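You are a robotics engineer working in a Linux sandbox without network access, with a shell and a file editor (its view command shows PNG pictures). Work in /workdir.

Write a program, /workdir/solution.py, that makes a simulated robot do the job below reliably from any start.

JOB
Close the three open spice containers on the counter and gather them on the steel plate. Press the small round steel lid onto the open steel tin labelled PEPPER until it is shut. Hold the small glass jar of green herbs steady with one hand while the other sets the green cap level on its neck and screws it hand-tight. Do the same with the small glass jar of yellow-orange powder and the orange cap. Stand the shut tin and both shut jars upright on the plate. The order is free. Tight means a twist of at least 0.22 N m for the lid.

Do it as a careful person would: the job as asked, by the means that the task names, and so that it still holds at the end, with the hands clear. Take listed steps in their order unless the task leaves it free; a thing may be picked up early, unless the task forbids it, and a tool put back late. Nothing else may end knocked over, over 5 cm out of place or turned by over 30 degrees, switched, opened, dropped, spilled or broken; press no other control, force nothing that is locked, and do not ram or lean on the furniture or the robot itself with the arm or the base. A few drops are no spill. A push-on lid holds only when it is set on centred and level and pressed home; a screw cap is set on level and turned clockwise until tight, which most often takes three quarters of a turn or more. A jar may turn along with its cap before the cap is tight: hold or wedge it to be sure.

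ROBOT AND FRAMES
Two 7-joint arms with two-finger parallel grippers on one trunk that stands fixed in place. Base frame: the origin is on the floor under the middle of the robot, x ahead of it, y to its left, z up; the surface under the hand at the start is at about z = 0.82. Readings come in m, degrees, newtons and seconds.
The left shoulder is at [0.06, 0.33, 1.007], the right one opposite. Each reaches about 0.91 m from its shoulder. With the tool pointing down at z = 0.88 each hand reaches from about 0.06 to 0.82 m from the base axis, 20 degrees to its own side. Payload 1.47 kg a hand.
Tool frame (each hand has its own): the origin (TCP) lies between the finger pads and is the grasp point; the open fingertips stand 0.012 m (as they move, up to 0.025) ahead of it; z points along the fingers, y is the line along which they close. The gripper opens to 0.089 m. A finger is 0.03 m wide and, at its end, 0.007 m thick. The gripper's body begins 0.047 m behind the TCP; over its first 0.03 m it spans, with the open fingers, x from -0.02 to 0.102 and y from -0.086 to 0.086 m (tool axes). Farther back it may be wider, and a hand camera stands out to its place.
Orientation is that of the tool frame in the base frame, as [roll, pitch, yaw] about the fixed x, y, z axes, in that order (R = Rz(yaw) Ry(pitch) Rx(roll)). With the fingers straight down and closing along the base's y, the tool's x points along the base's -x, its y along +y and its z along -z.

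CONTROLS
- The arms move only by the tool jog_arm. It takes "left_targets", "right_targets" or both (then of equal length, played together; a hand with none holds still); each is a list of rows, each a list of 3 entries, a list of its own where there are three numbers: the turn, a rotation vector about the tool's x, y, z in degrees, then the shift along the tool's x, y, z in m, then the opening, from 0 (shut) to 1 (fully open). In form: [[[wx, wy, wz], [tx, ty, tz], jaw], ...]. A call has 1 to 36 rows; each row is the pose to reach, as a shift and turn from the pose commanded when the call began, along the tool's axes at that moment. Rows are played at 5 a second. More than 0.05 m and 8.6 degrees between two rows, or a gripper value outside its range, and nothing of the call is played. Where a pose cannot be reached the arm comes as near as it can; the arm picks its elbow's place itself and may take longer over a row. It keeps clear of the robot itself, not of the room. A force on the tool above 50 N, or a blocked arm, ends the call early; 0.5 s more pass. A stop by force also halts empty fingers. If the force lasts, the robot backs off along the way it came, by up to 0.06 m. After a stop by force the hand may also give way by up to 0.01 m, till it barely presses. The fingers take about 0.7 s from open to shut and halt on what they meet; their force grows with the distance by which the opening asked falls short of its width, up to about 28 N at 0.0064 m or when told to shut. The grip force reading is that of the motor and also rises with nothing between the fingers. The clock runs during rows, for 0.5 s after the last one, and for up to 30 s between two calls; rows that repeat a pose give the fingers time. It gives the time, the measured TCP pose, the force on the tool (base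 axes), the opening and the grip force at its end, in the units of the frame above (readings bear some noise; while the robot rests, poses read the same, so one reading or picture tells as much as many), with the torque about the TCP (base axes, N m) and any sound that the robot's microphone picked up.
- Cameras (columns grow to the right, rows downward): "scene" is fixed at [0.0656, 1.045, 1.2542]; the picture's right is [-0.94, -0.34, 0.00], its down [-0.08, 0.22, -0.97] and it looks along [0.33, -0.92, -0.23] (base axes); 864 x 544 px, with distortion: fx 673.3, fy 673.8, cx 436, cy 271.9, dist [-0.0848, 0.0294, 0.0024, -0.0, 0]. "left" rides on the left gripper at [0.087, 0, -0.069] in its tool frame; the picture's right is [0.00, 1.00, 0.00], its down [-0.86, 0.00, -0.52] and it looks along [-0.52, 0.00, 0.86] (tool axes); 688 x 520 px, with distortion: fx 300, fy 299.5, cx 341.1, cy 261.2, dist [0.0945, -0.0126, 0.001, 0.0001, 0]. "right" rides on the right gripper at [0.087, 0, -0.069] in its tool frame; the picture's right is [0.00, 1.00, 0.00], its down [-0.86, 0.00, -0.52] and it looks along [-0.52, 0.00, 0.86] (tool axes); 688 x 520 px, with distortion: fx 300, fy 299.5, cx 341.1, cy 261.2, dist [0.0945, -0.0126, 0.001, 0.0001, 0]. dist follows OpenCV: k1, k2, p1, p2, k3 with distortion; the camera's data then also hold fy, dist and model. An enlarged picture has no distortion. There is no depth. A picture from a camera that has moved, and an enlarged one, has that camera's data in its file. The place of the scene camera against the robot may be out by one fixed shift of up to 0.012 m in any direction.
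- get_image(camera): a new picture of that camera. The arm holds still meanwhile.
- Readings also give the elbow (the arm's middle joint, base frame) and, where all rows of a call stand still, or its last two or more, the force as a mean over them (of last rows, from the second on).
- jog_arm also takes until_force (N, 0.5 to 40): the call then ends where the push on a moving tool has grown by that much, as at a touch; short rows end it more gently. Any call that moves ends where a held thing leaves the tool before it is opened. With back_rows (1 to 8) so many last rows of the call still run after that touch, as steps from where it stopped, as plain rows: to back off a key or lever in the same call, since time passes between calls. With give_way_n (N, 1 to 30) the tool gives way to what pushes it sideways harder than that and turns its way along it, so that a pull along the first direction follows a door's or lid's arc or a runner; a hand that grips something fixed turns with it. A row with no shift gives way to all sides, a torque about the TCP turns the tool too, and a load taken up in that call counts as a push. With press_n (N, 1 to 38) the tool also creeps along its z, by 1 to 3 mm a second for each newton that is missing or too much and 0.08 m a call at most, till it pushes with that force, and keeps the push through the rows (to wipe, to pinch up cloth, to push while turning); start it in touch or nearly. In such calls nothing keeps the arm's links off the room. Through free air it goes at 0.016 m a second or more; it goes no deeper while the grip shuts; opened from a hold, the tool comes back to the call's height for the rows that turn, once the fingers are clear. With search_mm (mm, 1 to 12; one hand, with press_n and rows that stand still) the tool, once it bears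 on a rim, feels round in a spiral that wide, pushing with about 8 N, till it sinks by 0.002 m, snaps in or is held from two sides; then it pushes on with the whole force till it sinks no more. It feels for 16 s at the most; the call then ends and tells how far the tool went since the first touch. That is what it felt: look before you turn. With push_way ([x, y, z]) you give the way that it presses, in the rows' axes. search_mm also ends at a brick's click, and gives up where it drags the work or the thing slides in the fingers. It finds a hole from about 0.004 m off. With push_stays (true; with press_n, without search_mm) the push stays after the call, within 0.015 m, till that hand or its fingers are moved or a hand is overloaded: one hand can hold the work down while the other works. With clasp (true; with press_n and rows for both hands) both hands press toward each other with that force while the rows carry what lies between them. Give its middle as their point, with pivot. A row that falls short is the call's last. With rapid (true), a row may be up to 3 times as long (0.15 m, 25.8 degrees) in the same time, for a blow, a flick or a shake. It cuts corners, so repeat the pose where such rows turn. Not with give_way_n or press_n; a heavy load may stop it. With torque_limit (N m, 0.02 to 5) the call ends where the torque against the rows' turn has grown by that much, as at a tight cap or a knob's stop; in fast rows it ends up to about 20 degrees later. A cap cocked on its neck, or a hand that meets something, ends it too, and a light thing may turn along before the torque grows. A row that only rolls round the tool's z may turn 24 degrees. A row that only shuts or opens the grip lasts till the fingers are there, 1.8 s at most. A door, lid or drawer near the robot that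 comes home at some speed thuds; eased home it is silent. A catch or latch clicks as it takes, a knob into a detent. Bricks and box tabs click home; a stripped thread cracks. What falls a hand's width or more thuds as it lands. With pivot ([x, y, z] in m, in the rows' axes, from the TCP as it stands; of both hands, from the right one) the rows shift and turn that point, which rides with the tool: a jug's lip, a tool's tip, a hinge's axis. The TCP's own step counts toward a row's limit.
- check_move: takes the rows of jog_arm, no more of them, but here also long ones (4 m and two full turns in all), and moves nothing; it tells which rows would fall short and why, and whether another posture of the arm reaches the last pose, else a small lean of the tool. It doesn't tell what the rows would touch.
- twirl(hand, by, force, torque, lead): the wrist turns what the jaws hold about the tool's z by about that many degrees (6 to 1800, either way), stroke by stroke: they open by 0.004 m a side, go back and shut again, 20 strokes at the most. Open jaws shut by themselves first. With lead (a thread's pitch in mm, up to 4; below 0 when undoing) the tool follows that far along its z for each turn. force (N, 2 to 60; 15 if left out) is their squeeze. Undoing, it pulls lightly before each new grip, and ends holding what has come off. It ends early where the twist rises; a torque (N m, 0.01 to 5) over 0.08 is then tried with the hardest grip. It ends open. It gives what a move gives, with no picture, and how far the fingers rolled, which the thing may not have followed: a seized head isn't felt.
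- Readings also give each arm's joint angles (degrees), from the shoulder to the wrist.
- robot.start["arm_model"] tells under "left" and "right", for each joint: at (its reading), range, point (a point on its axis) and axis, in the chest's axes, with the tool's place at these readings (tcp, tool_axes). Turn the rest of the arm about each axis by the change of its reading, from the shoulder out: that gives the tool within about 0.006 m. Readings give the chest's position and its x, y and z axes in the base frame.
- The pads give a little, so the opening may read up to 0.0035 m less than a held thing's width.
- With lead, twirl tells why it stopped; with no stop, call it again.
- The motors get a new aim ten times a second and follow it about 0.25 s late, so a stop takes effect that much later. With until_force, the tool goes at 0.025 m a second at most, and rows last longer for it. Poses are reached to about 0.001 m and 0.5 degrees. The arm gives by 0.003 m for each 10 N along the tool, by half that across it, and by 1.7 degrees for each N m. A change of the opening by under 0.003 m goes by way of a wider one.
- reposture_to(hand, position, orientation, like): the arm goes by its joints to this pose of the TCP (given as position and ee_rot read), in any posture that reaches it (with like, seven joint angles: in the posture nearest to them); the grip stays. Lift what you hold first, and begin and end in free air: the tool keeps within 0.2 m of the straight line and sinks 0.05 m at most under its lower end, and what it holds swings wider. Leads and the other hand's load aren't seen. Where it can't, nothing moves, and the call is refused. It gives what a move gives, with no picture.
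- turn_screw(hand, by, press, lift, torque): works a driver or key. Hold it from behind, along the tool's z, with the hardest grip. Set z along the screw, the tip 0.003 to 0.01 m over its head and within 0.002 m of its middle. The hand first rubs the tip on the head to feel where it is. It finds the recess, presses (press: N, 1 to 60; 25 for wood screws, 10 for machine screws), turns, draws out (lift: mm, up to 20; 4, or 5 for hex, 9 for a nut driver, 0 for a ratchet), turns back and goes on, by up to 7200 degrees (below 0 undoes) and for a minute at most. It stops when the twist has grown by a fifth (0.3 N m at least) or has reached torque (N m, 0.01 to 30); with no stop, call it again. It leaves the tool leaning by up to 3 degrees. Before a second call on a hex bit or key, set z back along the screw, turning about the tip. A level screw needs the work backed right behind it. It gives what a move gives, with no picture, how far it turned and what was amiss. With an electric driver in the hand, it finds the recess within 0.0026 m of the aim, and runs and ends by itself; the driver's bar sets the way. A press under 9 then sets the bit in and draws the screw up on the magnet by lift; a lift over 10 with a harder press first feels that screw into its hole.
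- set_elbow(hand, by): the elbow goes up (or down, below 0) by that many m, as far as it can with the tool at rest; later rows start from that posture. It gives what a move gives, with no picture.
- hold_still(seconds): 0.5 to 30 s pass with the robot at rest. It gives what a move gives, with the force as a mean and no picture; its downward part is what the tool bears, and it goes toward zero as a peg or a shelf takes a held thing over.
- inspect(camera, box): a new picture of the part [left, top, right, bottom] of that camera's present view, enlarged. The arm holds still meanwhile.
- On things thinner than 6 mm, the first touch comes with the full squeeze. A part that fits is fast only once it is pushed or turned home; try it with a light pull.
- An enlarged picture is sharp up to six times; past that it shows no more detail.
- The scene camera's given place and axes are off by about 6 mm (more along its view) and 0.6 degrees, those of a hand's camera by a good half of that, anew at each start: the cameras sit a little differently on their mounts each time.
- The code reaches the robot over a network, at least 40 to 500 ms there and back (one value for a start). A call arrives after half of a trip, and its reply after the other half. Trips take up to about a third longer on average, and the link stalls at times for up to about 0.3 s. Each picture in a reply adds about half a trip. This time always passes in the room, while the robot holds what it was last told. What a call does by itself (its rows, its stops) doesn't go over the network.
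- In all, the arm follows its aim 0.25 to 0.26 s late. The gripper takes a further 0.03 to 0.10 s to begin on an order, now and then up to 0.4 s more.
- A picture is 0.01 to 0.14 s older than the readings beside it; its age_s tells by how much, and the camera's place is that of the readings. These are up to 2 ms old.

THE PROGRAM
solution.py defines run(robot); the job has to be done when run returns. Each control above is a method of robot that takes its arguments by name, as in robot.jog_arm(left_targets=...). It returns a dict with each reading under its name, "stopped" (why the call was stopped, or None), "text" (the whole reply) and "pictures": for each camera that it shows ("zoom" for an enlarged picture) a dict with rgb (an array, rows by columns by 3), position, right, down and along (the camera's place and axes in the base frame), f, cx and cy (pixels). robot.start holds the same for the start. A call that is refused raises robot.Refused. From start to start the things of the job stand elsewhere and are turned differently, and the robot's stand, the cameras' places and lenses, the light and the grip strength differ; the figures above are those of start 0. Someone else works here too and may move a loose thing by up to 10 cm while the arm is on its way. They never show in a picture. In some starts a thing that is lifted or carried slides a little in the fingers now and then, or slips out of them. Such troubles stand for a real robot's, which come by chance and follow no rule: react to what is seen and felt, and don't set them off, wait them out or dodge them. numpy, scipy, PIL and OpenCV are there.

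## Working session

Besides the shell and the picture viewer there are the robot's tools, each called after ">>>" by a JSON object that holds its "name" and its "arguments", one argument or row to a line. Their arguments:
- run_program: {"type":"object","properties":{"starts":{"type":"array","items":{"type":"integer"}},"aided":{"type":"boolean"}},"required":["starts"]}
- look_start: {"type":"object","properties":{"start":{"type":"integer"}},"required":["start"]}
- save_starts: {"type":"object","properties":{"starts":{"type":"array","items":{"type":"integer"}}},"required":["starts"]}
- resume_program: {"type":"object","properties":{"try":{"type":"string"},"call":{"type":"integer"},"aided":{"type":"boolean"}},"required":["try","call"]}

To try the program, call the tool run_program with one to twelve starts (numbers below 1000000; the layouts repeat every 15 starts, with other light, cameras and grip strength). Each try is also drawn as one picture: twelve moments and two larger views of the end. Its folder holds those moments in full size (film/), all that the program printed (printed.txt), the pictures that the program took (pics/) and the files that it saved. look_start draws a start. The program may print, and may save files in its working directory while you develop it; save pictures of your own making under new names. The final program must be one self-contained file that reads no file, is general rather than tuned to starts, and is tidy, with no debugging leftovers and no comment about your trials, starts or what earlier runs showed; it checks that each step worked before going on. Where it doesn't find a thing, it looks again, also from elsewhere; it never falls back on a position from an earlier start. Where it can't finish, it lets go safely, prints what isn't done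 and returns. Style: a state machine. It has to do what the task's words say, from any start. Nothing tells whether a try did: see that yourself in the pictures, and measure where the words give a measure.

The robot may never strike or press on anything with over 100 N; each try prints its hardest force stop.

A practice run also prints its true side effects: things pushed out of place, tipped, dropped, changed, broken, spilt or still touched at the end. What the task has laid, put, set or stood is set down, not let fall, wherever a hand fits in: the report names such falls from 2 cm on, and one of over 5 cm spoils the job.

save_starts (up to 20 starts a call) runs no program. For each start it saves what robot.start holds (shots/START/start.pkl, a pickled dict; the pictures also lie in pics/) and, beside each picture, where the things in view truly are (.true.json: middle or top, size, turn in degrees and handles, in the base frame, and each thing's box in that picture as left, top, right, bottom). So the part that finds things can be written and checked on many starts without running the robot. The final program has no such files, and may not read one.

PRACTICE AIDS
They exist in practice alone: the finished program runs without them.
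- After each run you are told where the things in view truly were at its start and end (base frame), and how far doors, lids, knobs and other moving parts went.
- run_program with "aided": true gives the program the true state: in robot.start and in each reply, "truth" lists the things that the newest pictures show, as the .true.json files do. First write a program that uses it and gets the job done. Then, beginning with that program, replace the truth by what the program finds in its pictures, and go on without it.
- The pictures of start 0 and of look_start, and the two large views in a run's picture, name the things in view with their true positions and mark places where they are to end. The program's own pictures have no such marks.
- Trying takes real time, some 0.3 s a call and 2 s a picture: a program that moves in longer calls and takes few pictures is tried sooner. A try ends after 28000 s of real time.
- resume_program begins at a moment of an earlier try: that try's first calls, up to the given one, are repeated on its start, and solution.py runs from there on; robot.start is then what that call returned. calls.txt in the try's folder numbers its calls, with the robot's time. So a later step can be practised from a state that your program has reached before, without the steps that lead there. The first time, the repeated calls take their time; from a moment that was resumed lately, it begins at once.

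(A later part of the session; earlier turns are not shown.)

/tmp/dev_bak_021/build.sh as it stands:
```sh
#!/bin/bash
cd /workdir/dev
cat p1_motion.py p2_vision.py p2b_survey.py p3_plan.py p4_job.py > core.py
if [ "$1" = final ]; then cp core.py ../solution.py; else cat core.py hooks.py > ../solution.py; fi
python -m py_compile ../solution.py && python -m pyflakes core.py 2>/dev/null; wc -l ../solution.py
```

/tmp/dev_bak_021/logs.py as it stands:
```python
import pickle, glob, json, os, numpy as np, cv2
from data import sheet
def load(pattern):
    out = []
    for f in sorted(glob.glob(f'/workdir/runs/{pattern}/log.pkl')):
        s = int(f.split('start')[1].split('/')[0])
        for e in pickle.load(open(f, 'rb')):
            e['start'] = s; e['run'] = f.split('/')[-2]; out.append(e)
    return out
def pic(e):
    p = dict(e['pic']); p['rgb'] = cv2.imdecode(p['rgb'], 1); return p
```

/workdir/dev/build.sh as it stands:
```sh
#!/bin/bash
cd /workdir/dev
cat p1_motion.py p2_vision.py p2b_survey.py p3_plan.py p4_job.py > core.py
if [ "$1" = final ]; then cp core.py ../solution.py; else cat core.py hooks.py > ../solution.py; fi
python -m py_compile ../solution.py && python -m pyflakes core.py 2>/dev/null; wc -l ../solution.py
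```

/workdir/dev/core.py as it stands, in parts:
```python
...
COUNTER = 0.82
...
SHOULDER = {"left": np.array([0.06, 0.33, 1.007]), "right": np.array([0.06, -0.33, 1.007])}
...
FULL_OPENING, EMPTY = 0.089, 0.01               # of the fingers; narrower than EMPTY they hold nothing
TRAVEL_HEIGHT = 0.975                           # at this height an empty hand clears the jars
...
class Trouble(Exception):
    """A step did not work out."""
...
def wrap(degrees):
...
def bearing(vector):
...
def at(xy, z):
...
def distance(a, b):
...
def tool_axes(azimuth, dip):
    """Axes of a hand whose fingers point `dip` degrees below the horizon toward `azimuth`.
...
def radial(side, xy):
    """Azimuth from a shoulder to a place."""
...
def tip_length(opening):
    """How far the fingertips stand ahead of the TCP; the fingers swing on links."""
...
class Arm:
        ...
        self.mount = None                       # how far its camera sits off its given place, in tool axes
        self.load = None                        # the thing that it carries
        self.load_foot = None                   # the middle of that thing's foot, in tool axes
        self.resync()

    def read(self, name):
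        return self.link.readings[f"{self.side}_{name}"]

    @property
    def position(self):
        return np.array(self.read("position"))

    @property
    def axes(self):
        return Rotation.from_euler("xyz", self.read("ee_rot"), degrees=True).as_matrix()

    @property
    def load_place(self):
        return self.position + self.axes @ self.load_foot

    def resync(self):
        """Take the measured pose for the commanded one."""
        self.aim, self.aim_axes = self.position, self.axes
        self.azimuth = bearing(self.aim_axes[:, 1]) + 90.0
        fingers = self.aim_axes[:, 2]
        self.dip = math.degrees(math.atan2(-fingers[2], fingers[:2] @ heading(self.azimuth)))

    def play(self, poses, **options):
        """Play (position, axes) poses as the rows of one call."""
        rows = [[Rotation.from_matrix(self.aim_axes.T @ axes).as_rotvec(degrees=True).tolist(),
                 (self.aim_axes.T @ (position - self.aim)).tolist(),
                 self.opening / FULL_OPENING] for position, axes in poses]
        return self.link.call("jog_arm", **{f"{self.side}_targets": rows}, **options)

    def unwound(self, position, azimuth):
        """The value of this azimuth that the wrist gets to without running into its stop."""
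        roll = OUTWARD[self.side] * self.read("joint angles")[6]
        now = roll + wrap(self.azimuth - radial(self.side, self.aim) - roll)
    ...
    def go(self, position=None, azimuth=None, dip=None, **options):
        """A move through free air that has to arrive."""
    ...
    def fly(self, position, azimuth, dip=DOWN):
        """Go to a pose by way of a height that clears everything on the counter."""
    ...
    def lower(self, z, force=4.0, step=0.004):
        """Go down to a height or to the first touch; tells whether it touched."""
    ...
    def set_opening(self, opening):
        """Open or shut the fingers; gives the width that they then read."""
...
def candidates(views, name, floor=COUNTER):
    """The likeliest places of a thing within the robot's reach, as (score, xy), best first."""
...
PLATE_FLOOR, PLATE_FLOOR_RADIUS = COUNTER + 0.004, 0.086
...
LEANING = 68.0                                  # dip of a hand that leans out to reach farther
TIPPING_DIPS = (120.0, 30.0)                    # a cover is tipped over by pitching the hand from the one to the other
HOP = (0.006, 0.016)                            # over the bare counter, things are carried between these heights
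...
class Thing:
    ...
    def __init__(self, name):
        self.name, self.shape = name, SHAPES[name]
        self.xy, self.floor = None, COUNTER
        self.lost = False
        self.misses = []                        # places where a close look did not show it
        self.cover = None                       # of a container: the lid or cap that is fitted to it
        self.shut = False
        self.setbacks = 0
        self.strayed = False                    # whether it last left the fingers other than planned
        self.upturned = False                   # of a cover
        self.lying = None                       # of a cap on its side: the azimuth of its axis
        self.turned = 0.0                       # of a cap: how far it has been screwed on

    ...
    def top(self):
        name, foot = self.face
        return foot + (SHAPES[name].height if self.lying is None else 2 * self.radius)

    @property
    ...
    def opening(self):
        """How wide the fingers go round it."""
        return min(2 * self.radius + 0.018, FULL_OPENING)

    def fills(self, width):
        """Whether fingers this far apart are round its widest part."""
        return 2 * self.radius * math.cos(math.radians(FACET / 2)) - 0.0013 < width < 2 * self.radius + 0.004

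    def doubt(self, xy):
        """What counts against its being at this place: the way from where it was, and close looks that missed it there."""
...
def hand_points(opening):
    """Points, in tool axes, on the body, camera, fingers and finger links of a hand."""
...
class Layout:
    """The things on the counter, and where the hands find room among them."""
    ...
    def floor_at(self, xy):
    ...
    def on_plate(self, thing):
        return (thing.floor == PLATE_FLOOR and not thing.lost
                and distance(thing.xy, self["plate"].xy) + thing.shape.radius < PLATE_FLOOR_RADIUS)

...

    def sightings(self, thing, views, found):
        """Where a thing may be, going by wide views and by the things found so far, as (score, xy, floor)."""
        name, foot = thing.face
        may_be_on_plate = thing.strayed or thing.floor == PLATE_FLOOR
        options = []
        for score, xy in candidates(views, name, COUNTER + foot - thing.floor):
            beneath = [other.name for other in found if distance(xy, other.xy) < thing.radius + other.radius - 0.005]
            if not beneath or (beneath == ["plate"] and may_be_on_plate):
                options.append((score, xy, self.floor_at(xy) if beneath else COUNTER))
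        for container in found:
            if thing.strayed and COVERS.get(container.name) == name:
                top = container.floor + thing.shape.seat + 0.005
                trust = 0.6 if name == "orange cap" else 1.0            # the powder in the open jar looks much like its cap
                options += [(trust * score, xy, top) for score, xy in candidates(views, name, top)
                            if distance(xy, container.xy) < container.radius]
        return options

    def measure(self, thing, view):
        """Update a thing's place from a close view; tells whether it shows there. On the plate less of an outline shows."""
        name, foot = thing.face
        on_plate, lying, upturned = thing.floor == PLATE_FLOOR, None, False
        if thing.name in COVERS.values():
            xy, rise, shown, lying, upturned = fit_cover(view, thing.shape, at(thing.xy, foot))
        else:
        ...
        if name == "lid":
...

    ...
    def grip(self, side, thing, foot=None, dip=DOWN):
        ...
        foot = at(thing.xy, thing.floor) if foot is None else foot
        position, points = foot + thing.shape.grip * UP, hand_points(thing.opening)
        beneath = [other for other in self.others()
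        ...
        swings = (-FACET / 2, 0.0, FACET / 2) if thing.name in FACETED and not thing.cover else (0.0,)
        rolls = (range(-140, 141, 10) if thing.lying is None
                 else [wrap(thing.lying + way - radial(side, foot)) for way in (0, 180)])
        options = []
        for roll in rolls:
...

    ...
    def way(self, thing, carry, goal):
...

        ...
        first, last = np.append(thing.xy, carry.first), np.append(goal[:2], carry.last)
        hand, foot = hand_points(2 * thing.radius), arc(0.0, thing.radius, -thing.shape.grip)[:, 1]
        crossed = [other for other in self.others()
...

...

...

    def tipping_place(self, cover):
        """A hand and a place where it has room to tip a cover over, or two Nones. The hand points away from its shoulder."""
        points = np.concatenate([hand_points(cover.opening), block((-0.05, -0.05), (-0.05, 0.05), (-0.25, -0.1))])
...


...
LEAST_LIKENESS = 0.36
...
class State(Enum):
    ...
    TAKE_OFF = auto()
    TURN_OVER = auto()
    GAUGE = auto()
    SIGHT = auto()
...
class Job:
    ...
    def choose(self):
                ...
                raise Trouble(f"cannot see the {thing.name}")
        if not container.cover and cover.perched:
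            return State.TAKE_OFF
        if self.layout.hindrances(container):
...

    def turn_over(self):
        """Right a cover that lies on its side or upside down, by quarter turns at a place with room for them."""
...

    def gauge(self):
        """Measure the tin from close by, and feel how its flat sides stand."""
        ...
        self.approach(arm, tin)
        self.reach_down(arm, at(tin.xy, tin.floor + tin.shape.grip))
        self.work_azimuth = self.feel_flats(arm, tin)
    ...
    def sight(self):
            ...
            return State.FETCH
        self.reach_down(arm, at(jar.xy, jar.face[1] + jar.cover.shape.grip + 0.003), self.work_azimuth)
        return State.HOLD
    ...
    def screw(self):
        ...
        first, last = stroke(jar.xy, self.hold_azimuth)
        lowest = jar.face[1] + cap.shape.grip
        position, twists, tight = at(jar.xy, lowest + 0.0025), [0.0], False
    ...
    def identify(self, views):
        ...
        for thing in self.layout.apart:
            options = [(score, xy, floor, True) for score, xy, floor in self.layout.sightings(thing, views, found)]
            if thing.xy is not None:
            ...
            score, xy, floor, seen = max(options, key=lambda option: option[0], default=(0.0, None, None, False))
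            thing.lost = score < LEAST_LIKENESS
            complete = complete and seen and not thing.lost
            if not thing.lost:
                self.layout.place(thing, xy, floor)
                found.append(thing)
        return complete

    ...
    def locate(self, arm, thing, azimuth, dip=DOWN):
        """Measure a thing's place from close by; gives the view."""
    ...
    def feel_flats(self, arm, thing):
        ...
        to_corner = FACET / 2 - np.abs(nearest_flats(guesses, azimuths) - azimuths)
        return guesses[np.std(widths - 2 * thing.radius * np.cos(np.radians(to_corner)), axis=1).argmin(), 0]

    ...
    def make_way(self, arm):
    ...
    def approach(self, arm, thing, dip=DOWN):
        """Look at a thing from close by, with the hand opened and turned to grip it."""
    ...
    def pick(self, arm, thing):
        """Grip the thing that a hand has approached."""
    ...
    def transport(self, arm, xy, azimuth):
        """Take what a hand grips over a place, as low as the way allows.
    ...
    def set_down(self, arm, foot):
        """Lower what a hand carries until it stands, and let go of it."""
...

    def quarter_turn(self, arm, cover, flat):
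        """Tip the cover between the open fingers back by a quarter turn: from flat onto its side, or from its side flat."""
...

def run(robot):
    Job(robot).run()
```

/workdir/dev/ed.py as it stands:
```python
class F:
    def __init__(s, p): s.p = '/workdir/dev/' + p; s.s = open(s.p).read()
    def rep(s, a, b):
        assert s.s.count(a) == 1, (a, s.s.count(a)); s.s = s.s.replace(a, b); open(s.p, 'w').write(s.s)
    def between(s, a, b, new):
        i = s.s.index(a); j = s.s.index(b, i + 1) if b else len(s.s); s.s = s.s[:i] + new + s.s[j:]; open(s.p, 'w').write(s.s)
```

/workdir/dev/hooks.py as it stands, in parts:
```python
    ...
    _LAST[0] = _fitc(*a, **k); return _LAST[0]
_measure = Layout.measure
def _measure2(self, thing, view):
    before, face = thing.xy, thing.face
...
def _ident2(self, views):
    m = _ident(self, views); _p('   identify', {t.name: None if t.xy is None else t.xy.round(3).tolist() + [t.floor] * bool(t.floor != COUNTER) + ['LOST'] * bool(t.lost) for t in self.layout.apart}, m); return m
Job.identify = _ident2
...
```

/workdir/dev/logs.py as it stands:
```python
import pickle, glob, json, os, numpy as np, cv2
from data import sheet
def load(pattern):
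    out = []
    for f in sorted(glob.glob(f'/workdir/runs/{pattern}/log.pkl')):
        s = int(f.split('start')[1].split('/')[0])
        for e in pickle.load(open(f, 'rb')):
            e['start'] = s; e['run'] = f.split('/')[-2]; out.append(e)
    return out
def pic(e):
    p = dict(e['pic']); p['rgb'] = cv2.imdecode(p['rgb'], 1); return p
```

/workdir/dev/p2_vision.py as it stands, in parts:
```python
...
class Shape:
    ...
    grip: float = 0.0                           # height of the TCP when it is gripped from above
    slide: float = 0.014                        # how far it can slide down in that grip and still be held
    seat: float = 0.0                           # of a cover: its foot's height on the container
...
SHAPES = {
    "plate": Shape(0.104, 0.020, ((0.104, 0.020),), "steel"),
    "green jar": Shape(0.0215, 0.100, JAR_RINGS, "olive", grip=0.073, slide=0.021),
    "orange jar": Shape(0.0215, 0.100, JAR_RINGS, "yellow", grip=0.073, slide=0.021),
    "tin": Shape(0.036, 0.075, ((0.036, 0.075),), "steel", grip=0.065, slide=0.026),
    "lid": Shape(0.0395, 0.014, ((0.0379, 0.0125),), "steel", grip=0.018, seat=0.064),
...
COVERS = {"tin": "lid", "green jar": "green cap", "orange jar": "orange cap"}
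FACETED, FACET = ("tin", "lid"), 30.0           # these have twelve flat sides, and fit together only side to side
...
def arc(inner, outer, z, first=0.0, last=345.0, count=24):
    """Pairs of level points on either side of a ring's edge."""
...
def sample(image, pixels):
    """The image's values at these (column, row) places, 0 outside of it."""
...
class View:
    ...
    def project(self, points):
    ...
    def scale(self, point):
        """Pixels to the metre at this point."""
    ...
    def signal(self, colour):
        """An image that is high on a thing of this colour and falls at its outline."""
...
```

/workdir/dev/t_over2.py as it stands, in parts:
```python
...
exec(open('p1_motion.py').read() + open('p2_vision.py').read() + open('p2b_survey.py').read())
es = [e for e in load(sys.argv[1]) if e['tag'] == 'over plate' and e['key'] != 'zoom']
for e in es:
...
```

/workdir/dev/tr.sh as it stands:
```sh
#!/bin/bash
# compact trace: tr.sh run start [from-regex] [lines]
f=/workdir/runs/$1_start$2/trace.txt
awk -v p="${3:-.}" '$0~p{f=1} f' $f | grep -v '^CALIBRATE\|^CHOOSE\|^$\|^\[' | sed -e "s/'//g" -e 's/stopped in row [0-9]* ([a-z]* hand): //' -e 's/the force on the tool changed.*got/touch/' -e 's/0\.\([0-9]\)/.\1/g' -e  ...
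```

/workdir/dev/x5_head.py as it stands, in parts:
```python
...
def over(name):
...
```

```bash
cd /workdir/dev; ./build.sh final; for s in 100 102 103 104 105 106 107 117; do echo "== $s"; grep -h "SLIP\|NUDGE\|TROUBLE\|UNUSED" ../runs/033_start$s/trace.txt | sed -e 's/stopped in row.*got/touch/' -e 's/{.*//' | cut -c1-120; done
```

```text
1489 ../solution.py
== 100
  ** SLIP (shallow grip) tin 0.02 0.0763
  ** SLIP (shallow grip) green jar 0.016 0.0422
  ** SLIP (shallow grip) orange jar 0.018 0.0418
UNUSED 0
== 102
  ** SLIP (shallow grip) tin 0.023 0.0769
  TROUBLE the tin found no footing call 132 
  ** SLIP (shallow grip) green jar 0.02 0.0429
  ** SLIP orange jar at [ 0.5862 -0.0083  0.9354] w 0.0423 -> 0.0389 call 425
  TROUBLE the orange jar has slipped call 427 
UNUSED 0
== 103
  ** SLIP tin at [0.6079 0.1713 0.9375] w 0.0766 -> 0.0002 call 127
  TROUBLE the tin has slipped call 128 
  TROUBLE the tin is not where it was put call 145 
  TROUBLE the tin is not where it was seen call 164 
  TROUBLE the tin is not where it was seen call 183 
  TROUBLE there is no room to work on the green jar call 213 
  TROUBLE there is no room to work on the green jar call 245 
  TROUBLE there is no room to work on the green jar call 277 
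  TROUBLE the tin is not where it was seen call 316 
  ** SLIP (shallow grip) orange jar 0.024 0.0398
  TROUBLE the orange jar has slipped call 468 
  TROUBLE cannot see the tin call 571 
  TROUBLE cannot see the tin call 603 
UNUSED 1
== 104
  ** SLIP tin at [0.5859 0.2682 0.931 ] w 0.0775 -> 0.0 call 121
  TROUBLE the tin has slipped call 122 
  ** SLIP green jar at [0.57   0.0457 0.9339] w 0.0429 -> 0.0422 call 266
  TROUBLE the green jar has slid down in the fingers call 271 
  TROUBLE the green jar is not where it was seen call 323 
  TROUBLE cannot see the green jar call 353 
  TROUBLE cannot see the green jar call 385 
  ** SLIP orange jar at [0.6805 0.1497 0.935 ] w 0.0429 -> 0.0389 call 528
  TROUBLE the orange jar has slipped call 529 
  TROUBLE cannot see the green jar call 621 
  TROUBLE cannot see the green jar call 653 
  TROUBLE cannot see the green jar call 685 
  TROUBLE cannot see the green jar call 717 
  TROUBLE cannot see the green jar call 749 
UNUSED 0
== 105
  ** SLIP (shallow grip) tin 0.016 0.0782
  ** SLIP (shallow grip) green cap 0.011 0.0386
  ** SLIP green jar at [ 0.6219 -0.0107  0.9332] w 0.0417 -> 0.0418 call 273
  ** NUDGE plate believed at [0.692 0.09 ] call 373
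  TROUBLE the orange jar has slid down in the fingers call 404 
UNUSED 0
== 106
  ** NUDGE plate believed at [0.551 0.126] call 110
  TROUBLE the plate is not where it was seen call 130 
  ** SLIP (shallow grip) green jar 0.022 0.0407
  TROUBLE the green jar has slipped call 282 
  TROUBLE the green jar has slid down in the fingers call 324 
  ** SLIP orange jar at [0.5263 0.0411 0.9351] w 0.0427 -> 0.0 call 497
  TROUBLE the orange jar has slipped call 498 
  TROUBLE the orange jar is not where it was put call 517 
  TROUBLE cannot see the orange jar call 547 
  TROUBLE cannot see the orange jar call 579 
  TROUBLE cannot see the orange jar call 611 
  TROUBLE cannot see the orange jar call 643 
  TROUBLE cannot see the orange jar call 675 
  TROUBLE cannot see the orange jar call 707 
UNUSED 0
== 107
  ** SLIP (shallow grip) lid 0.009 0.0766
  TROUBLE the lid has slipped out of the fingers call 95 
  ** SLIP tin at [0.5836 0.0574 0.9309] w 0.0779 -> 0.0001 call 205
  TROUBLE the tin has slipped call 206 
  ** SLIP green jar at [ 0.6134 -0.0269  0.9362] w 0.0428 -> 0.0385 call 347
  TROUBLE the green jar has slipped call 349 
  TROUBLE the left hand falls short of its goal call 395 
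  ** SLIP orange jar at [ 0.5686 -0.056   0.9355] w 0.0429 -> 0.0 call 576
  TROUBLE the orange jar has slipped call 577 
  TROUBLE the orange jar is not where it was seen call 601 
  TROUBLE cannot see the orange jar call 631 
  TROUBLE cannot see the orange jar call 663 
  TROUBLE cannot see the orange jar call 695 
  TROUBLE cannot see the orange jar call 727 
  TROUBLE cannot see the orange jar call 759 
UNUSED 0
== 117
  ** SLIP (shallow grip) green jar 0.017 0.0424
  ** SLIP (shallow grip) orange cap 0.012 0.0388
  TROUBLE the orange cap has slipped out of the fingers call 288 
UNUSED 0
```

```bash
cd /workdir/runs; python - <<'E'
import glob,re,collections
out=collections.defaultdict(list); n=collections.Counter(); tr=[]
for f in sorted(glob.glob('0*/trace.txt')):
    run=int(f[:3])
    if run<19 or run==20: continue
    L=open(f).read().split('\n'); state=name=None; inj=False; seen=False
    for i,l in enumerate(L):
        m=re.match(r'([A-Z_]+) call \d+ t \S+ ?(.*)',l)
        if m:
            state,name=m.groups()
            if state in('GATHER','FETCH','MAKE_ROOM'): inj=False; seen=False
        if '** SLIP' in l: inj=True
        if state=='GATHER' and not inj:
            if l.startswith('   way'): n[name.split()[-1]]+=1
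            m=re.match(r'\s+call \d+ . \[(\S+), (\S+), (\S+)\] F .* w (\S+) touch',l)
            if m and not seen:
                seen=True; z=float(m.group(3)); base=(.889 if name=='tin' else .897); nxt=L[i+1]
                if 'slid down' in nxt: base-=.004
                d=round((z-base)*1000)
                if abs(d)>2: out[name.split()[-1]].append((f[:3]+'/'+f.split('start')[1].split('/')[0],d,'dip' if 'slid down' in nxt else 'stop' if 'TROUBLE' in nxt else 'set'))
        if 'TROUBLE' in l and 'slipped' in l and not inj: tr.append(f[:3]+'/'+f.split('start')[1].split('/')[0]+' '+state+' '+l.split('TROUBLE')[1].split('call')[0])
print(n)
for k,v in out.items(): print(k,v)
print('\n'.join(tr))
E
cd ../dev; ./tr.sh 033 104 'SLIP green' 30 170 | grep -v 'identify'
```

```text
Counter({'jar': 115, 'tin': 56})
019/32 MAKE_ROOM  the orange jar has slipped 
022/105 GATHER  the orange jar has slipped 
  ** SLIP g jar at [.57   .0457 .9339] w .0429 -> .0422 call 266
     call 271 l [.6683, .0995, .9338] F [.4, -.6, 1.5] w .0422 touch 
  TROUBLE the g jar has slid down in the fingers call 271 {left: ([.6683, .0995, .9338], .0422), right: ([.36, -.4998, 1.1505], .0889)}
RECOVER call 271 t 426.9 g jar
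   way g jar l dip 90 az -60>-52 lifts 41 41 41 0 (.0s)
     call 283 l [.6274, -.0178, .9341] F [.5, .9, -.5] w .0419 touch 
SURVEY call 288 t 451.4 g jar
GATHER call 312 t 489.1 g jar
   measure call 318 l plate/plate xy [.6579 .1989] moved 1.1 rise 1.5 shown 1.00  ERR [-.1 -.1] z .83 tilt 0 yaw -77.0
   measure call 318 l tin/lid xy [.6513 .2333] moved 7.7 rise -3.3 shown .80  ERR [ .3 -.7] z .861 tilt 0 yaw -76.0
   measure call 323 l g jar/g cap xy [ .6386 -.0298] moved 18.3 rise 4.2 shown .14 REJECTED  ERR [ 6.6 13.2] z .842 tilt 90 yaw -5.0
  TROUBLE the g jar is not where it was seen call 323 {left: ([.591, .0285, 1.0586], .0609), right: ([.3601, -.5, 1.1498], .0889)}
RECOVER call 323 t 513.7 g jar
SURVEY call 329 t 522.4 g jar
  TROUBLE cannot see the g jar call 353 {left: ([.3601, .1497, 1.2198], .0889), right: ([.3601, -.15, 1.2201], .0889)}
RECOVER call 353 t 556.2 g jar
SURVEY call 361 t 576.9 g jar
  TROUBLE cannot see the g jar call 385 {left: ([.3599, .1504, 1.2197], .0889), right: ([.3597, -.1498, 1.2198], .0889)}
```

```bash
cd /workdir/runs; python - <<'E'
import glob,re,collections
out=collections.defaultdict(list); n=collections.Counter(); tr=[]
for f in sorted(glob.glob('0*/trace.txt')):
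    run=int(f[:3])
    if run<19 or run==20: continue
    L=open(f).read().split('\n'); state=name=None; inj=False; seen=False
    for i,l in enumerate(L):
        m=re.match(r'([A-Z_]+) call \d+ t \S+ ?(.*)',l)
        if m:
            state,name=m.groups()
            if state in('GATHER','FETCH','MAKE_ROOM'): inj=False; seen=False
        if '** SLIP' in l: inj=True
        if state=='GATHER' and not inj:
            if l.startswith('   way'): n[name.split()[-1]]+=1
            m=re.match(r'\s+call \d+ . \[(\S+), (\S+), (\S+)\] F .* w (\S+) .*touch',l)
            if m and not seen:
                seen=True; z=float(m.group(3)); base=(.889 if name=='tin' else .897); nxt=L[i+1]
                if 'slid down' in nxt: base-=.004
                d=round((z-base)*1000)
                if abs(d)>2: out[name.split()[-1]].append(f[:3]+'/'+f.split('start')[1].split('/')[0]+f':{d}'+('dip' if 'slid down' in nxt else 'stop' if 'TROUBLE' in nxt else 'set'))
        if 'TROUBLE' in l and ('slipped' in l or 'slid' in l) and not inj: tr.append(f[:3]+'/'+f.split('start')[1].split('/')[0]+' '+state+l.split('TROUBLE')[1].split(' call')[0])
print(n)
for k,v in out.items(): print(k,*v)
print('; '.join(tr))
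E
ls 033_start100/pics | grep -v zoom | grep png | tr '\n' ' '
```

```text
Counter({'jar': 115, 'tin': 56})
jar 021/63:18stop 021/66:3set 022/105:30stop 022/105:21set 022/105:28stop 022/105:22stop 022/105:23stop 022/107:11dip 022/108:5set 024/12:6set 024/5:4set 025/101:16dip 025/104:16dip 025/106:18dip 025/107:9dip 025/108:5set 025/109:5dip 026/112:18dip 028/216:13dip 033/105:18dip 033/106:16dip
tin 032/100:29stop 032/100:29stop 032/100:30stop
019/32 MAKE_ROOM the orange jar has slipped; 022/105 GATHER the orange jar has slipped; 022/107 GATHER the orange jar has slid down in the fingers; 023/0 FETCH the lid has slid down in the fingers; 025/101 GATHER the orange jar has slid down in the fingers; 025/104 GATHER the orange jar has slid down in the fingers; 025/106 FETCH the lid has slid down in the fingers; 025/106 GATHER the orange jar has slid down in the fingers; 025/107 GATHER the green jar has slid down in the fingers; 025/109 GATHER the orange jar has slid down in the fingers; 026/112 GATHER the green jar has slid down in the fingers; 028/216 GATHER the green jar has slid down in the fingers; 033/105 GATHER the orange jar has slid down in the fingers; 033/106 GATHER the green jar has slid down in the fingers
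000_left.png 000_right.png 000_scene.png 006_left.png 007_right.png 168_left.png 181_left.png 182_right.png 206_left.png 302_left.png 313_left.png 314_right.png 341_left.png 437_right.png 448_left.png 449_right.png 
```

```bash
cd /workdir/dev; export PYTHONPATH=$PYTHONPATH:/workdir/dev; python - <<'E'
from logs import *
E=[e for p in ('033_start100','033_start102','028_start214','033_start105') for e in load(p) if e['tag']=='over plate']
ims=[]
for e in E[:12]:
    im=cv2.cvtColor(pic(e)['rgb'],cv2.COLOR_RGB2BGR); im=cv2.resize(im,(400,302),interpolation=cv2.INTER_AREA)
    cv2.putText(im,f"{e['run']} {e['n']}",(4,16),cv2.FONT_HERSHEY_SIMPLEX,0.5,(0,255,255),1); ims.append(im)
while len(ims)%4: ims.append(ims[0]*0)
cv2.imwrite('/tmp/loads.png',np.vstack([np.hstack(ims[k:k+4]) for k in range(0,len(ims),4)]))
E
```

```text
(no output)
```

View /tmp/loads.png

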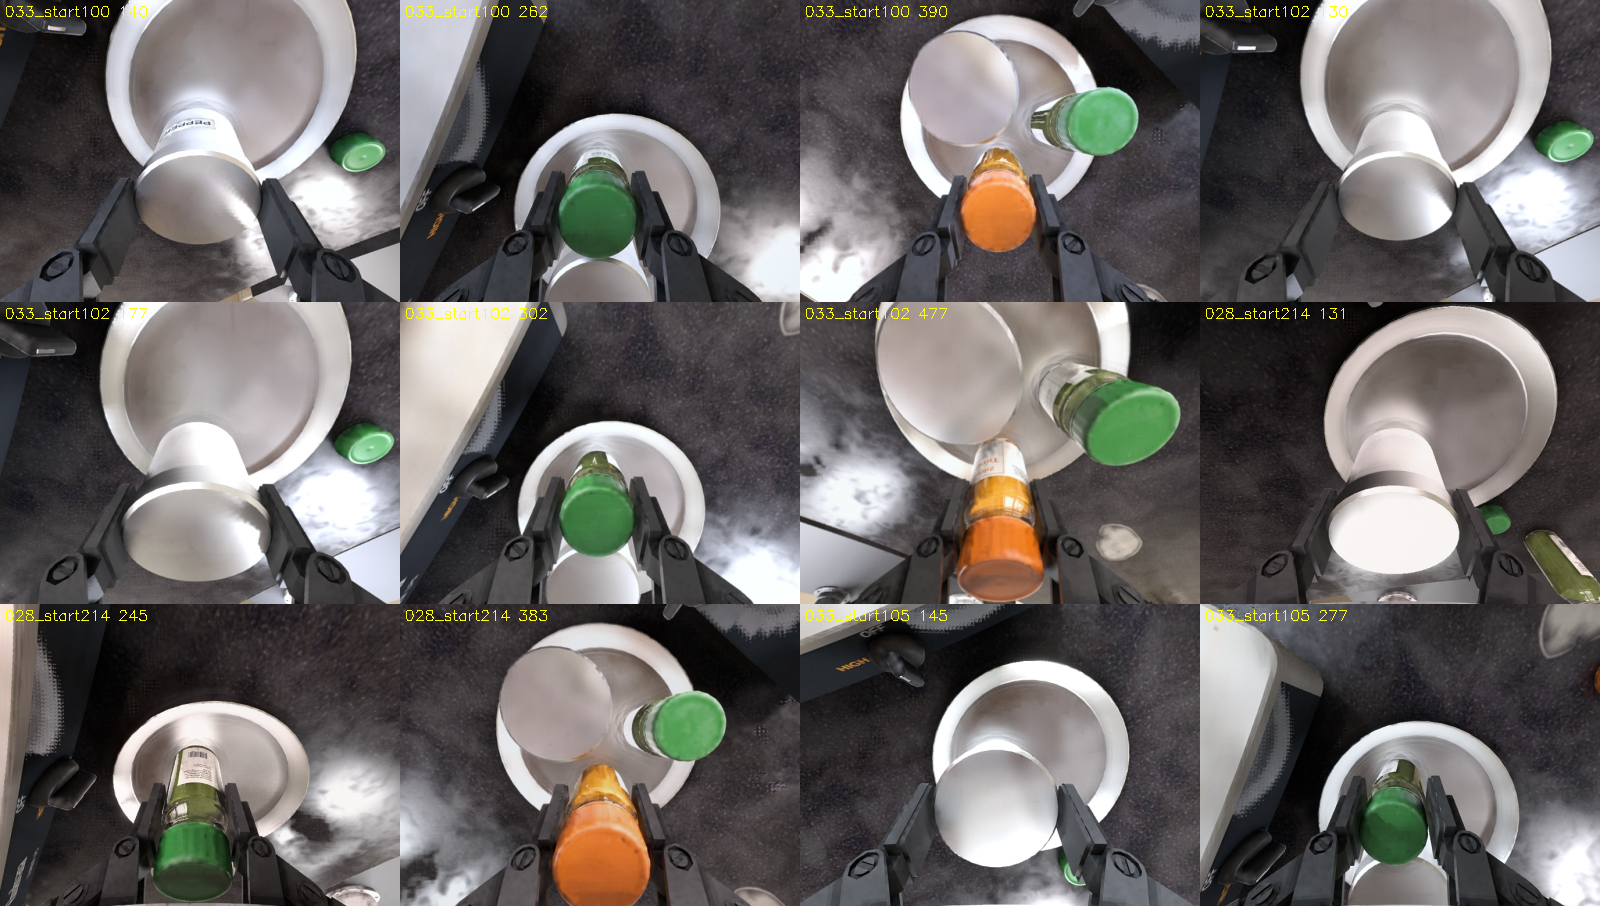

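```bash
cd /workdir/dev; export PYTHONPATH=$PYTHONPATH:/workdir/dev; mkdir -p /tmp/dev_bak_033; cp p*.py hooks.py /tmp/dev_bak_033/; python - <<'E'
from logs import *
ims=[]
for p,n in (('033_start104',323),('033_start106',517),('033_start107',601)):
    L=load(p); E=[e for e in L if e['n']==n]+[e for e in L if e['n']>n and e['key']!='zoom'][:3]
    for e in E:
        im=cv2.cvtColor(pic(e)['rgb'],cv2.COLOR_RGB2BGR); im=cv2.resize(im,(400,302),interpolation=cv2.INTER_AREA)
        cv2.putText(im,f"{e['run']} {e['n']}",(4,16),cv2.FONT_HERSHEY_SIMPLEX,0.5,(0,255,255),1); ims.append(im)
cv2.imwrite('/tmp/loads.png',np.vstack([np.hstack(ims[k:k+4]) for k in range(0,len(ims),4)]))
E
```

```text
(no output)
```

View /tmp/loads.png

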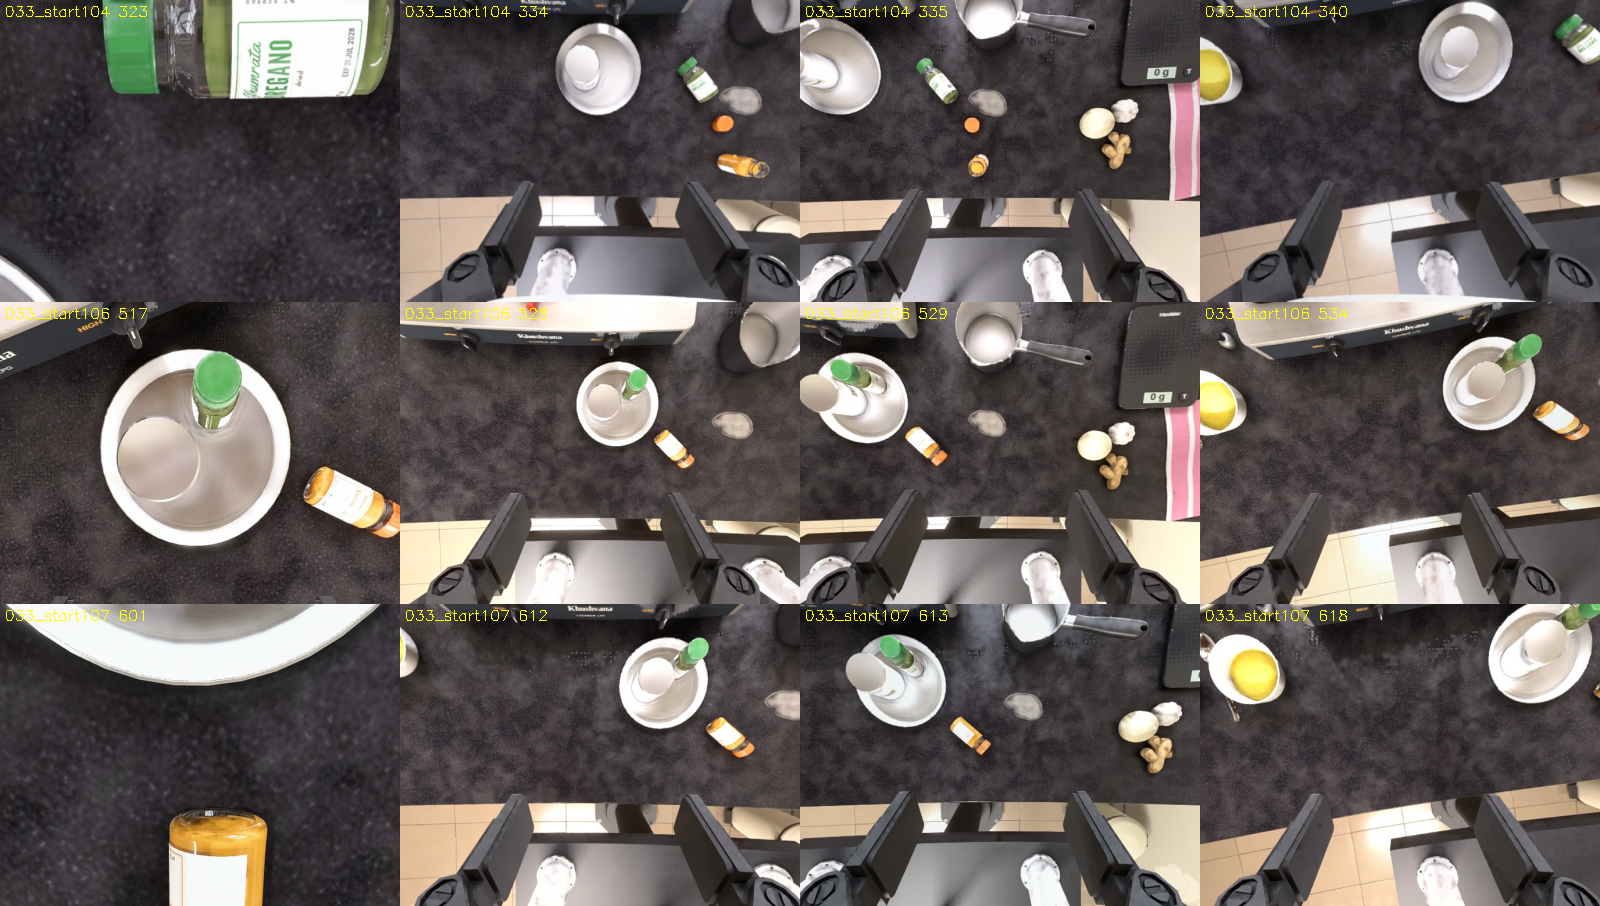

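```bash
cd /workdir/dev; export PYTHONPATH=$PYTHONPATH:/workdir/dev; python - <<'E'
from ed import F
import re
v=F('p2_vision.py')
v.s=v.s.replace('slide=0.021','slide=0.019'); v.rep('slide=0.026','slide=0.023')
v.rep("# how far it can slide down in that grip and still be held","# how far it may slide down in that grip unnoticed")
v.s+='''

def fit_toppled(view, name, guess):
    """Fit a shut jar that lies on its side, by the colours of its cap and of its contents above and below the label.

    Gives its middle, the azimuth toward its cap, and how well it matches, from 0 to 1.
    """
    def band(along, radius, *ends):
        sides = arc(radius - 0.004, radius + 0.004, 0.0215, 90.0, 270.0, 2) + (along, 0.0, 0.0)
        return np.concatenate([sides, [[(along, across, 0.03), (end, across, 0.03)] for end in ends for across in (-0.012, 0.012)]])

    jar, cap = SHAPES[name], SHAPES[COVERS[name]]
    bands = [(cap.colour, band(0.043, cap.radius, 0.056, 0.028)), (jar.colour, band(0.010, jar.radius, 0.024)),
             (jar.colour, band(-0.043, jar.radius, -0.055))]
    images = {colour: cv2.GaussianBlur(view.signal(colour), (0, 0), 0.0015 * view.scale(guess)) for colour, _ in bands}
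    places = guess + np.stack(np.meshgrid(*[np.arange(-0.06, 0.061, 0.003)] * 2, [0.0]), -1).reshape(-1, 1, 1, 3)

    def fit(azimuth):
        turn = Rotation.from_euler("z", azimuth, degrees=True).as_matrix()
        values = [sample(images[colour], view.project(places + pairs @ turn.T)) for colour, pairs in bands]
        scores = np.prod([np.tanh(2.0 * (value[..., 0] - value[..., 1])).mean(1).clip(0.0) for value in values], 0) ** (1 / 3)
        return places[scores.argmax(), 0, 0, :2], azimuth, scores.max()

    return max(map(fit, range(-180, 180, 4)), key=lambda result: result[2])
'''
open(v.p,'w').write(v.s)

p=F('p3_plan.py')
p.rep("# of a cap on its side: the azimuth of its axis","# of a cap or a shut jar on its side: the azimuth of its axis")
p.rep('''    @property
    def radius(self):
        return max(self.shape.radius, self.cover.shape.radius if self.cover else 0.0)
''','''    @property
    def toppled(self):
        return self.shut and self.lying is not None

    @property
    def width(self):
        return 2 * max(self.shape.radius, self.cover.shape.radius if self.cover else 0.0)

    @property
    def length(self):
        return self.cover.shape.seat + self.cover.shape.height if self.cover else self.shape.height

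    @property
    def radius(self):
        """The radius of the room that it takes up."""
        return math.hypot(self.width, self.length if self.toppled else 0.0) / 2

    @property
    def grip(self):
        """The height of the TCP over its floor when it is gripped from above."""
        return (self.cover if self.toppled else self).shape.grip
''')
p.rep('''        name, foot = self.face
        return foot + (SHAPES[name].height if self.lying is None else 2 * self.radius)
''','''        return self.floor + (self.length if self.lying is None else self.width)
''')
p.rep("min(2 * self.radius + 0.018, FULL_OPENING)","min(self.width + 0.018, FULL_OPENING)")
p.rep("return 2 * self.radius * math.cos(math.radians(FACET / 2)) - 0.0013 < width < 2 * self.radius + 0.004","return self.width * math.cos(math.radians(FACET / 2)) - 0.0013 < width < self.width + 0.004")
p.rep("(thing.floor == PLATE_FLOOR and not thing.lost\n","(thing.floor == PLATE_FLOOR and not thing.lost and not thing.toppled\n")
p.between('    def sightings(','        for container in found:','''    def sightings(self, thing, views, found):
        """Where a thing may be, going by wide views and by the things found so far, as (score, xy, floor, lying).

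        A shut jar that a close look has missed may have fallen over, so its cap is then looked for on the counter too.
        """
        name, foot = thing.face
        may_be_on_plate = thing.strayed or thing.floor == PLATE_FLOOR
        poses, options = [(foot - thing.floor, None if thing.shut else thing.lying)], []
        if thing.shut and name.endswith("cap") and (thing.misses or thing.toppled):
            poses.append((0.012, thing.lying or 0.0))
        for height, lying in poses:
            for score, xy in candidates(views, name, COUNTER + height):
                beneath = [other.name for other in found if distance(xy, other.xy) < thing.width / 2 + other.width / 2 - 0.005]
                if not beneath or (beneath == ["plate"] and may_be_on_plate):
                    options.append((score, xy, self.floor_at(xy) if beneath else COUNTER, lying))
''')
p.rep("options += [(trust * score, xy, top) for","options += [(trust * score, xy, top, thing.lying) for")
p.rep('''        on_plate, lying, upturned = thing.floor == PLATE_FLOOR, None, False
        if thing.name in COVERS.values():
''','''        on_plate, rise, lying, upturned = thing.floor == PLATE_FLOOR, 0.0, None, False
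        if thing.toppled:
            xy, lying, shown = fit_toppled(view, thing.name, at(thing.xy, thing.floor))
        elif thing.name in COVERS.values():
''')
p.rep('''        rolls = (range(-140, 141, 10) if thing.lying is None
                 else [wrap(thing.lying + way - radial(side, foot)) for way in (0, 180)])
''','''        ways = (0.0,) if thing.toppled else (0.0, 180.0)
        rolls = range(-140, 141, 10) if thing.lying is None else [wrap(thing.lying + way - radial(side, foot)) for way in ways]
''')
p.s=p.s.replace('thing.shape.grip','thing.grip'); p.rep('hand_points(2 * thing.radius)','hand_points(thing.width)')
i=p.s.index('    def tipping_place'); p.s=p.s[:i]+p.s[i:].replace('a cover over','a thing over').replace('cover','thing'); open(p.p,'w').write(p.s)
p.rep("# a cover is tipped over by","# a thing is tipped over by")

j=F('p4_job.py')
j.s=j.s.replace('thing.shape.grip','thing.grip').replace('tin.shape.grip','tin.grip').replace('jar.cover.shape.grip','jar.cover.grip').replace('cap.shape.grip','cap.grip')
j.rep("    TURN_OVER = auto()\n","    FIND_TOPPLED = auto()\n    TURN_OVER = auto()\n")
j.rep('''        if not container.cover and cover.perched:
''','''        if container.toppled:
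            return State.FIND_TOPPLED
        if not container.cover and cover.perched:
''')
j.between('    def turn_over(','    def gauge(','''    def find_toppled(self):
        """See from close by how a jar lies that has fallen over."""
        jar = self.container
        arm = self.arms[min(SHOULDER, key=lambda side: distance(jar.xy, SHOULDER[side]))]
        self.make_way(arm)
        self.locate(arm, jar, radial(arm.side, jar.xy))
        return State.TURN_OVER

    def turn_over(self):
        """Right a toppled jar, or a cover on its side or upside down, by quarter turns at a place with room for them."""
        thing = self.container if self.container.toppled else self.cover
        side, place = self.layout.tipping_place(thing)
        if side is None:
            raise Trouble(f"there is no room to turn the {thing.name} over")
        arm = self.arms[side]
        self.make_way(arm)
        self.approach(arm, thing)
        self.pick(arm, thing)
        self.transport(arm, place, radial(side, place))
        self.set_down(arm, at(place, COUNTER))
        if thing.upturned:
            self.quarter_turn(arm, thing, flat=True)
        self.quarter_turn(arm, thing, flat=False)
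        thing.upturned, thing.lying = False, None
        arm.fly(at(place, TRAVEL_HEIGHT), arm.azimuth)
        return State.SURVEY

''')
j.between('            options = [(score, xy, floor, True)','            thing.lost = score','''            options = [(*sighting, True) for sighting in self.layout.sightings(thing, views, found)]
            if thing.xy is not None:
                options.append((LEAST_LIKENESS + 0.09, thing.xy, thing.floor, thing.lying, thing.floor == PLATE_FLOOR))
            options = [(score - thing.doubt(xy), xy, *more) for score, xy, *more in options]
            score, xy, floor, lying, seen = max(options, key=lambda option: option[0], default=(0.0, None, None, None, False))
''')
j.rep('''                self.layout.place(thing, xy, floor)
                found.append(thing)''','''                self.layout.place(thing, xy, floor)
                thing.lying = lying
                found.append(thing)''')
j.rep("widths - 2 * thing.radius * np.cos","widths - thing.width * np.cos")
j.between('    def quarter_turn(','def run(robot)','''    def quarter_turn(self, arm, thing, flat):
        """Tip the thing between the open fingers back by a quarter turn: from flat onto its side, or from its side flat."""
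        heights, tips = (thing.length / 2, 0.49 * thing.width), tip_length(thing.width)
        before, after = heights if flat else heights[::-1]
        middle = np.array([0.006, 0.0, tips] if flat else [-0.008, 0.0, tips - 0.004])
        clear, (steep, shallow) = max(0.06, math.hypot(*heights) + 0.01), TIPPING_DIPS

        def position(height, dip):
            return at(thing.xy, COUNTER + height) - tool_axes(arm.azimuth, dip) @ middle

        arm.go(position(clear, arm.dip))
        arm.go(position(clear, steep), dip=steep)
        arm.go(position(before, steep), step=0.004, until_force=4.0)
        if not thing.fills(arm.set_opening(0.0)):
            raise Trouble(f"the {thing.name} is not between the fingers")
        arm.go(position(clear, steep), step=0.01)
        arm.go(position(clear, shallow), dip=shallow)
        arm.lower(position(after - 0.006, shallow)[2], force=2.5, step=0.002)
        arm.set_opening(thing.opening)


''')
h=F('hooks.py')
h.rep("_measure = Layout.measure\n","""_fitt = fit_toppled
def fit_toppled(*a, **k):
    r = _fitt(*a, **k); _LAST[0] = (r[0], 0.0, r[2], r[1], True); return r
_measure = Layout.measure
""")
h.rep("+ ['LOST'] * bool(t.lost)","+ ['LOST'] * bool(t.lost) + ['TOPPLED'] * bool(t.toppled)")
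E
./build.sh final; grep -n "shape.grip\|2 \* .*radius" core.py | cut -c1-140
cat > t_top.py <<'E'
from core import *
from logs import *
import time
for p,n,name in (('033_start104',323,'green jar'),('033_start106',517,'orange jar'),('033_start107',601,'orange jar')):
    L=load(p); E=[e for e in L if e['n']>n and e['key']!='zoom' and e['tag']=='survey'][:8]
    t=[t for e in E for t in e['truth'] if t['name']=='spice jar' and t['tilt']>45][0]; c=np.array(t['centre'][:2])
    def V(e,K=WideView):
        axes=Rotation.from_euler('xyz',e['readings'][e['side']+'_ee_rot'],degrees=True).as_matrix(); return K(pic(e),axes@e['mount'])
    views=[V(e) for e in E]; print(p,t['centre'],t['yaw'])
    for k in (2,4,8):
        for h in (.012,.086):
            print('  ',k,h,*[f'{s:.2f}/{distance(xy,c)*1000:.0f}@{bearing(xy-c):.0f}' for s,xy in candidates(views[:k],COVERS[name],COUNTER+h)[:3]])
    for e in E[:2]+[e for e in L if e['n']==n]:
        t0=time.time(); xy,az,s=fit_toppled(V(e,View),name,at(c+(.02,-.02),COUNTER)); print('   fit',e['key'],((xy-c)*1000).round(),az,round(s,2),round(time.time()-t0,1))
E
python t_top.py
```

```text
1551 ../solution.py
567:        return 2 * max(self.shape.radius, self.cover.shape.radius if self.cover else 0.0)
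581:        return (self.cover if self.toppled else self).shape.grip
033_start104 [0.632, -0.043, 0.842] -50.0
   2 0.012 0.52/47@37 0.23/59@56 0.21/63@42
   2 0.086 0.25/68@79 0.22/9@-24 0.19/56@87
   4 0.012 0.59/45@38 0.28/61@39 0.23/60@57
   4 0.086 0.26/71@79 0.25/91@88 0.23/10@-20
   8 0.012 0.58/44@40 0.29/60@53 0.25/62@34
   8 0.086 0.22/59@86 0.21/12@11 0.15/68@71
   fit left [-1.  1.] 36 0.56 0.3
   fit right [5. 1.] 40 0.49 0.4
   fit zoom [-1.  1.] 44 0.52 0.4
033_start106 [0.478, -0.007, 0.842] 135.0
   2 0.012 0.64/44@-137 0.51/484@-94 0.50/486@-100
   2 0.086 0.51/439@-94 0.42/433@-98 0.38/50@-105
   4 0.012 0.65/46@-135 0.54/487@-100 0.52/485@-94
   4 0.086 0.42/461@-94 0.32/51@-104 0.31/431@-97
   8 0.012 0.64/45@-135 0.54/488@-101 0.53/486@-94
   8 0.086 0.40/439@-94 0.38/434@-97 0.36/454@-96
   fit left [-25.  -2.] -100 0.34 0.3
   fit right [2. 1.] -136 0.43 0.3
   fit zoom [  5. -11.] 56 0.32 0.4
033_start107 [0.511, -0.123, 0.842] -42.0
   2 0.012 0.61/43@-129 0.47/40@38 0.42/467@-93
   2 0.086 0.45/399@-95 0.40/35@130 0.37/394@-98
   4 0.012 0.65/43@-131 0.45/470@-93 0.45/41@41
   4 0.086 0.41/571@64 0.41/62@-107 0.37/412@-94
   8 0.012 0.65/42@-132 0.47/40@38 0.46/449@-96
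   8 0.086 0.39/400@-97 0.37/570@64 0.35/410@-94
   fit left [ -1. -17.] -160 0.37 0.3
   fit right [2. 1.] -132 0.7 0.3
   fit zoom [44. 40.] -136 0.24 0.4
```

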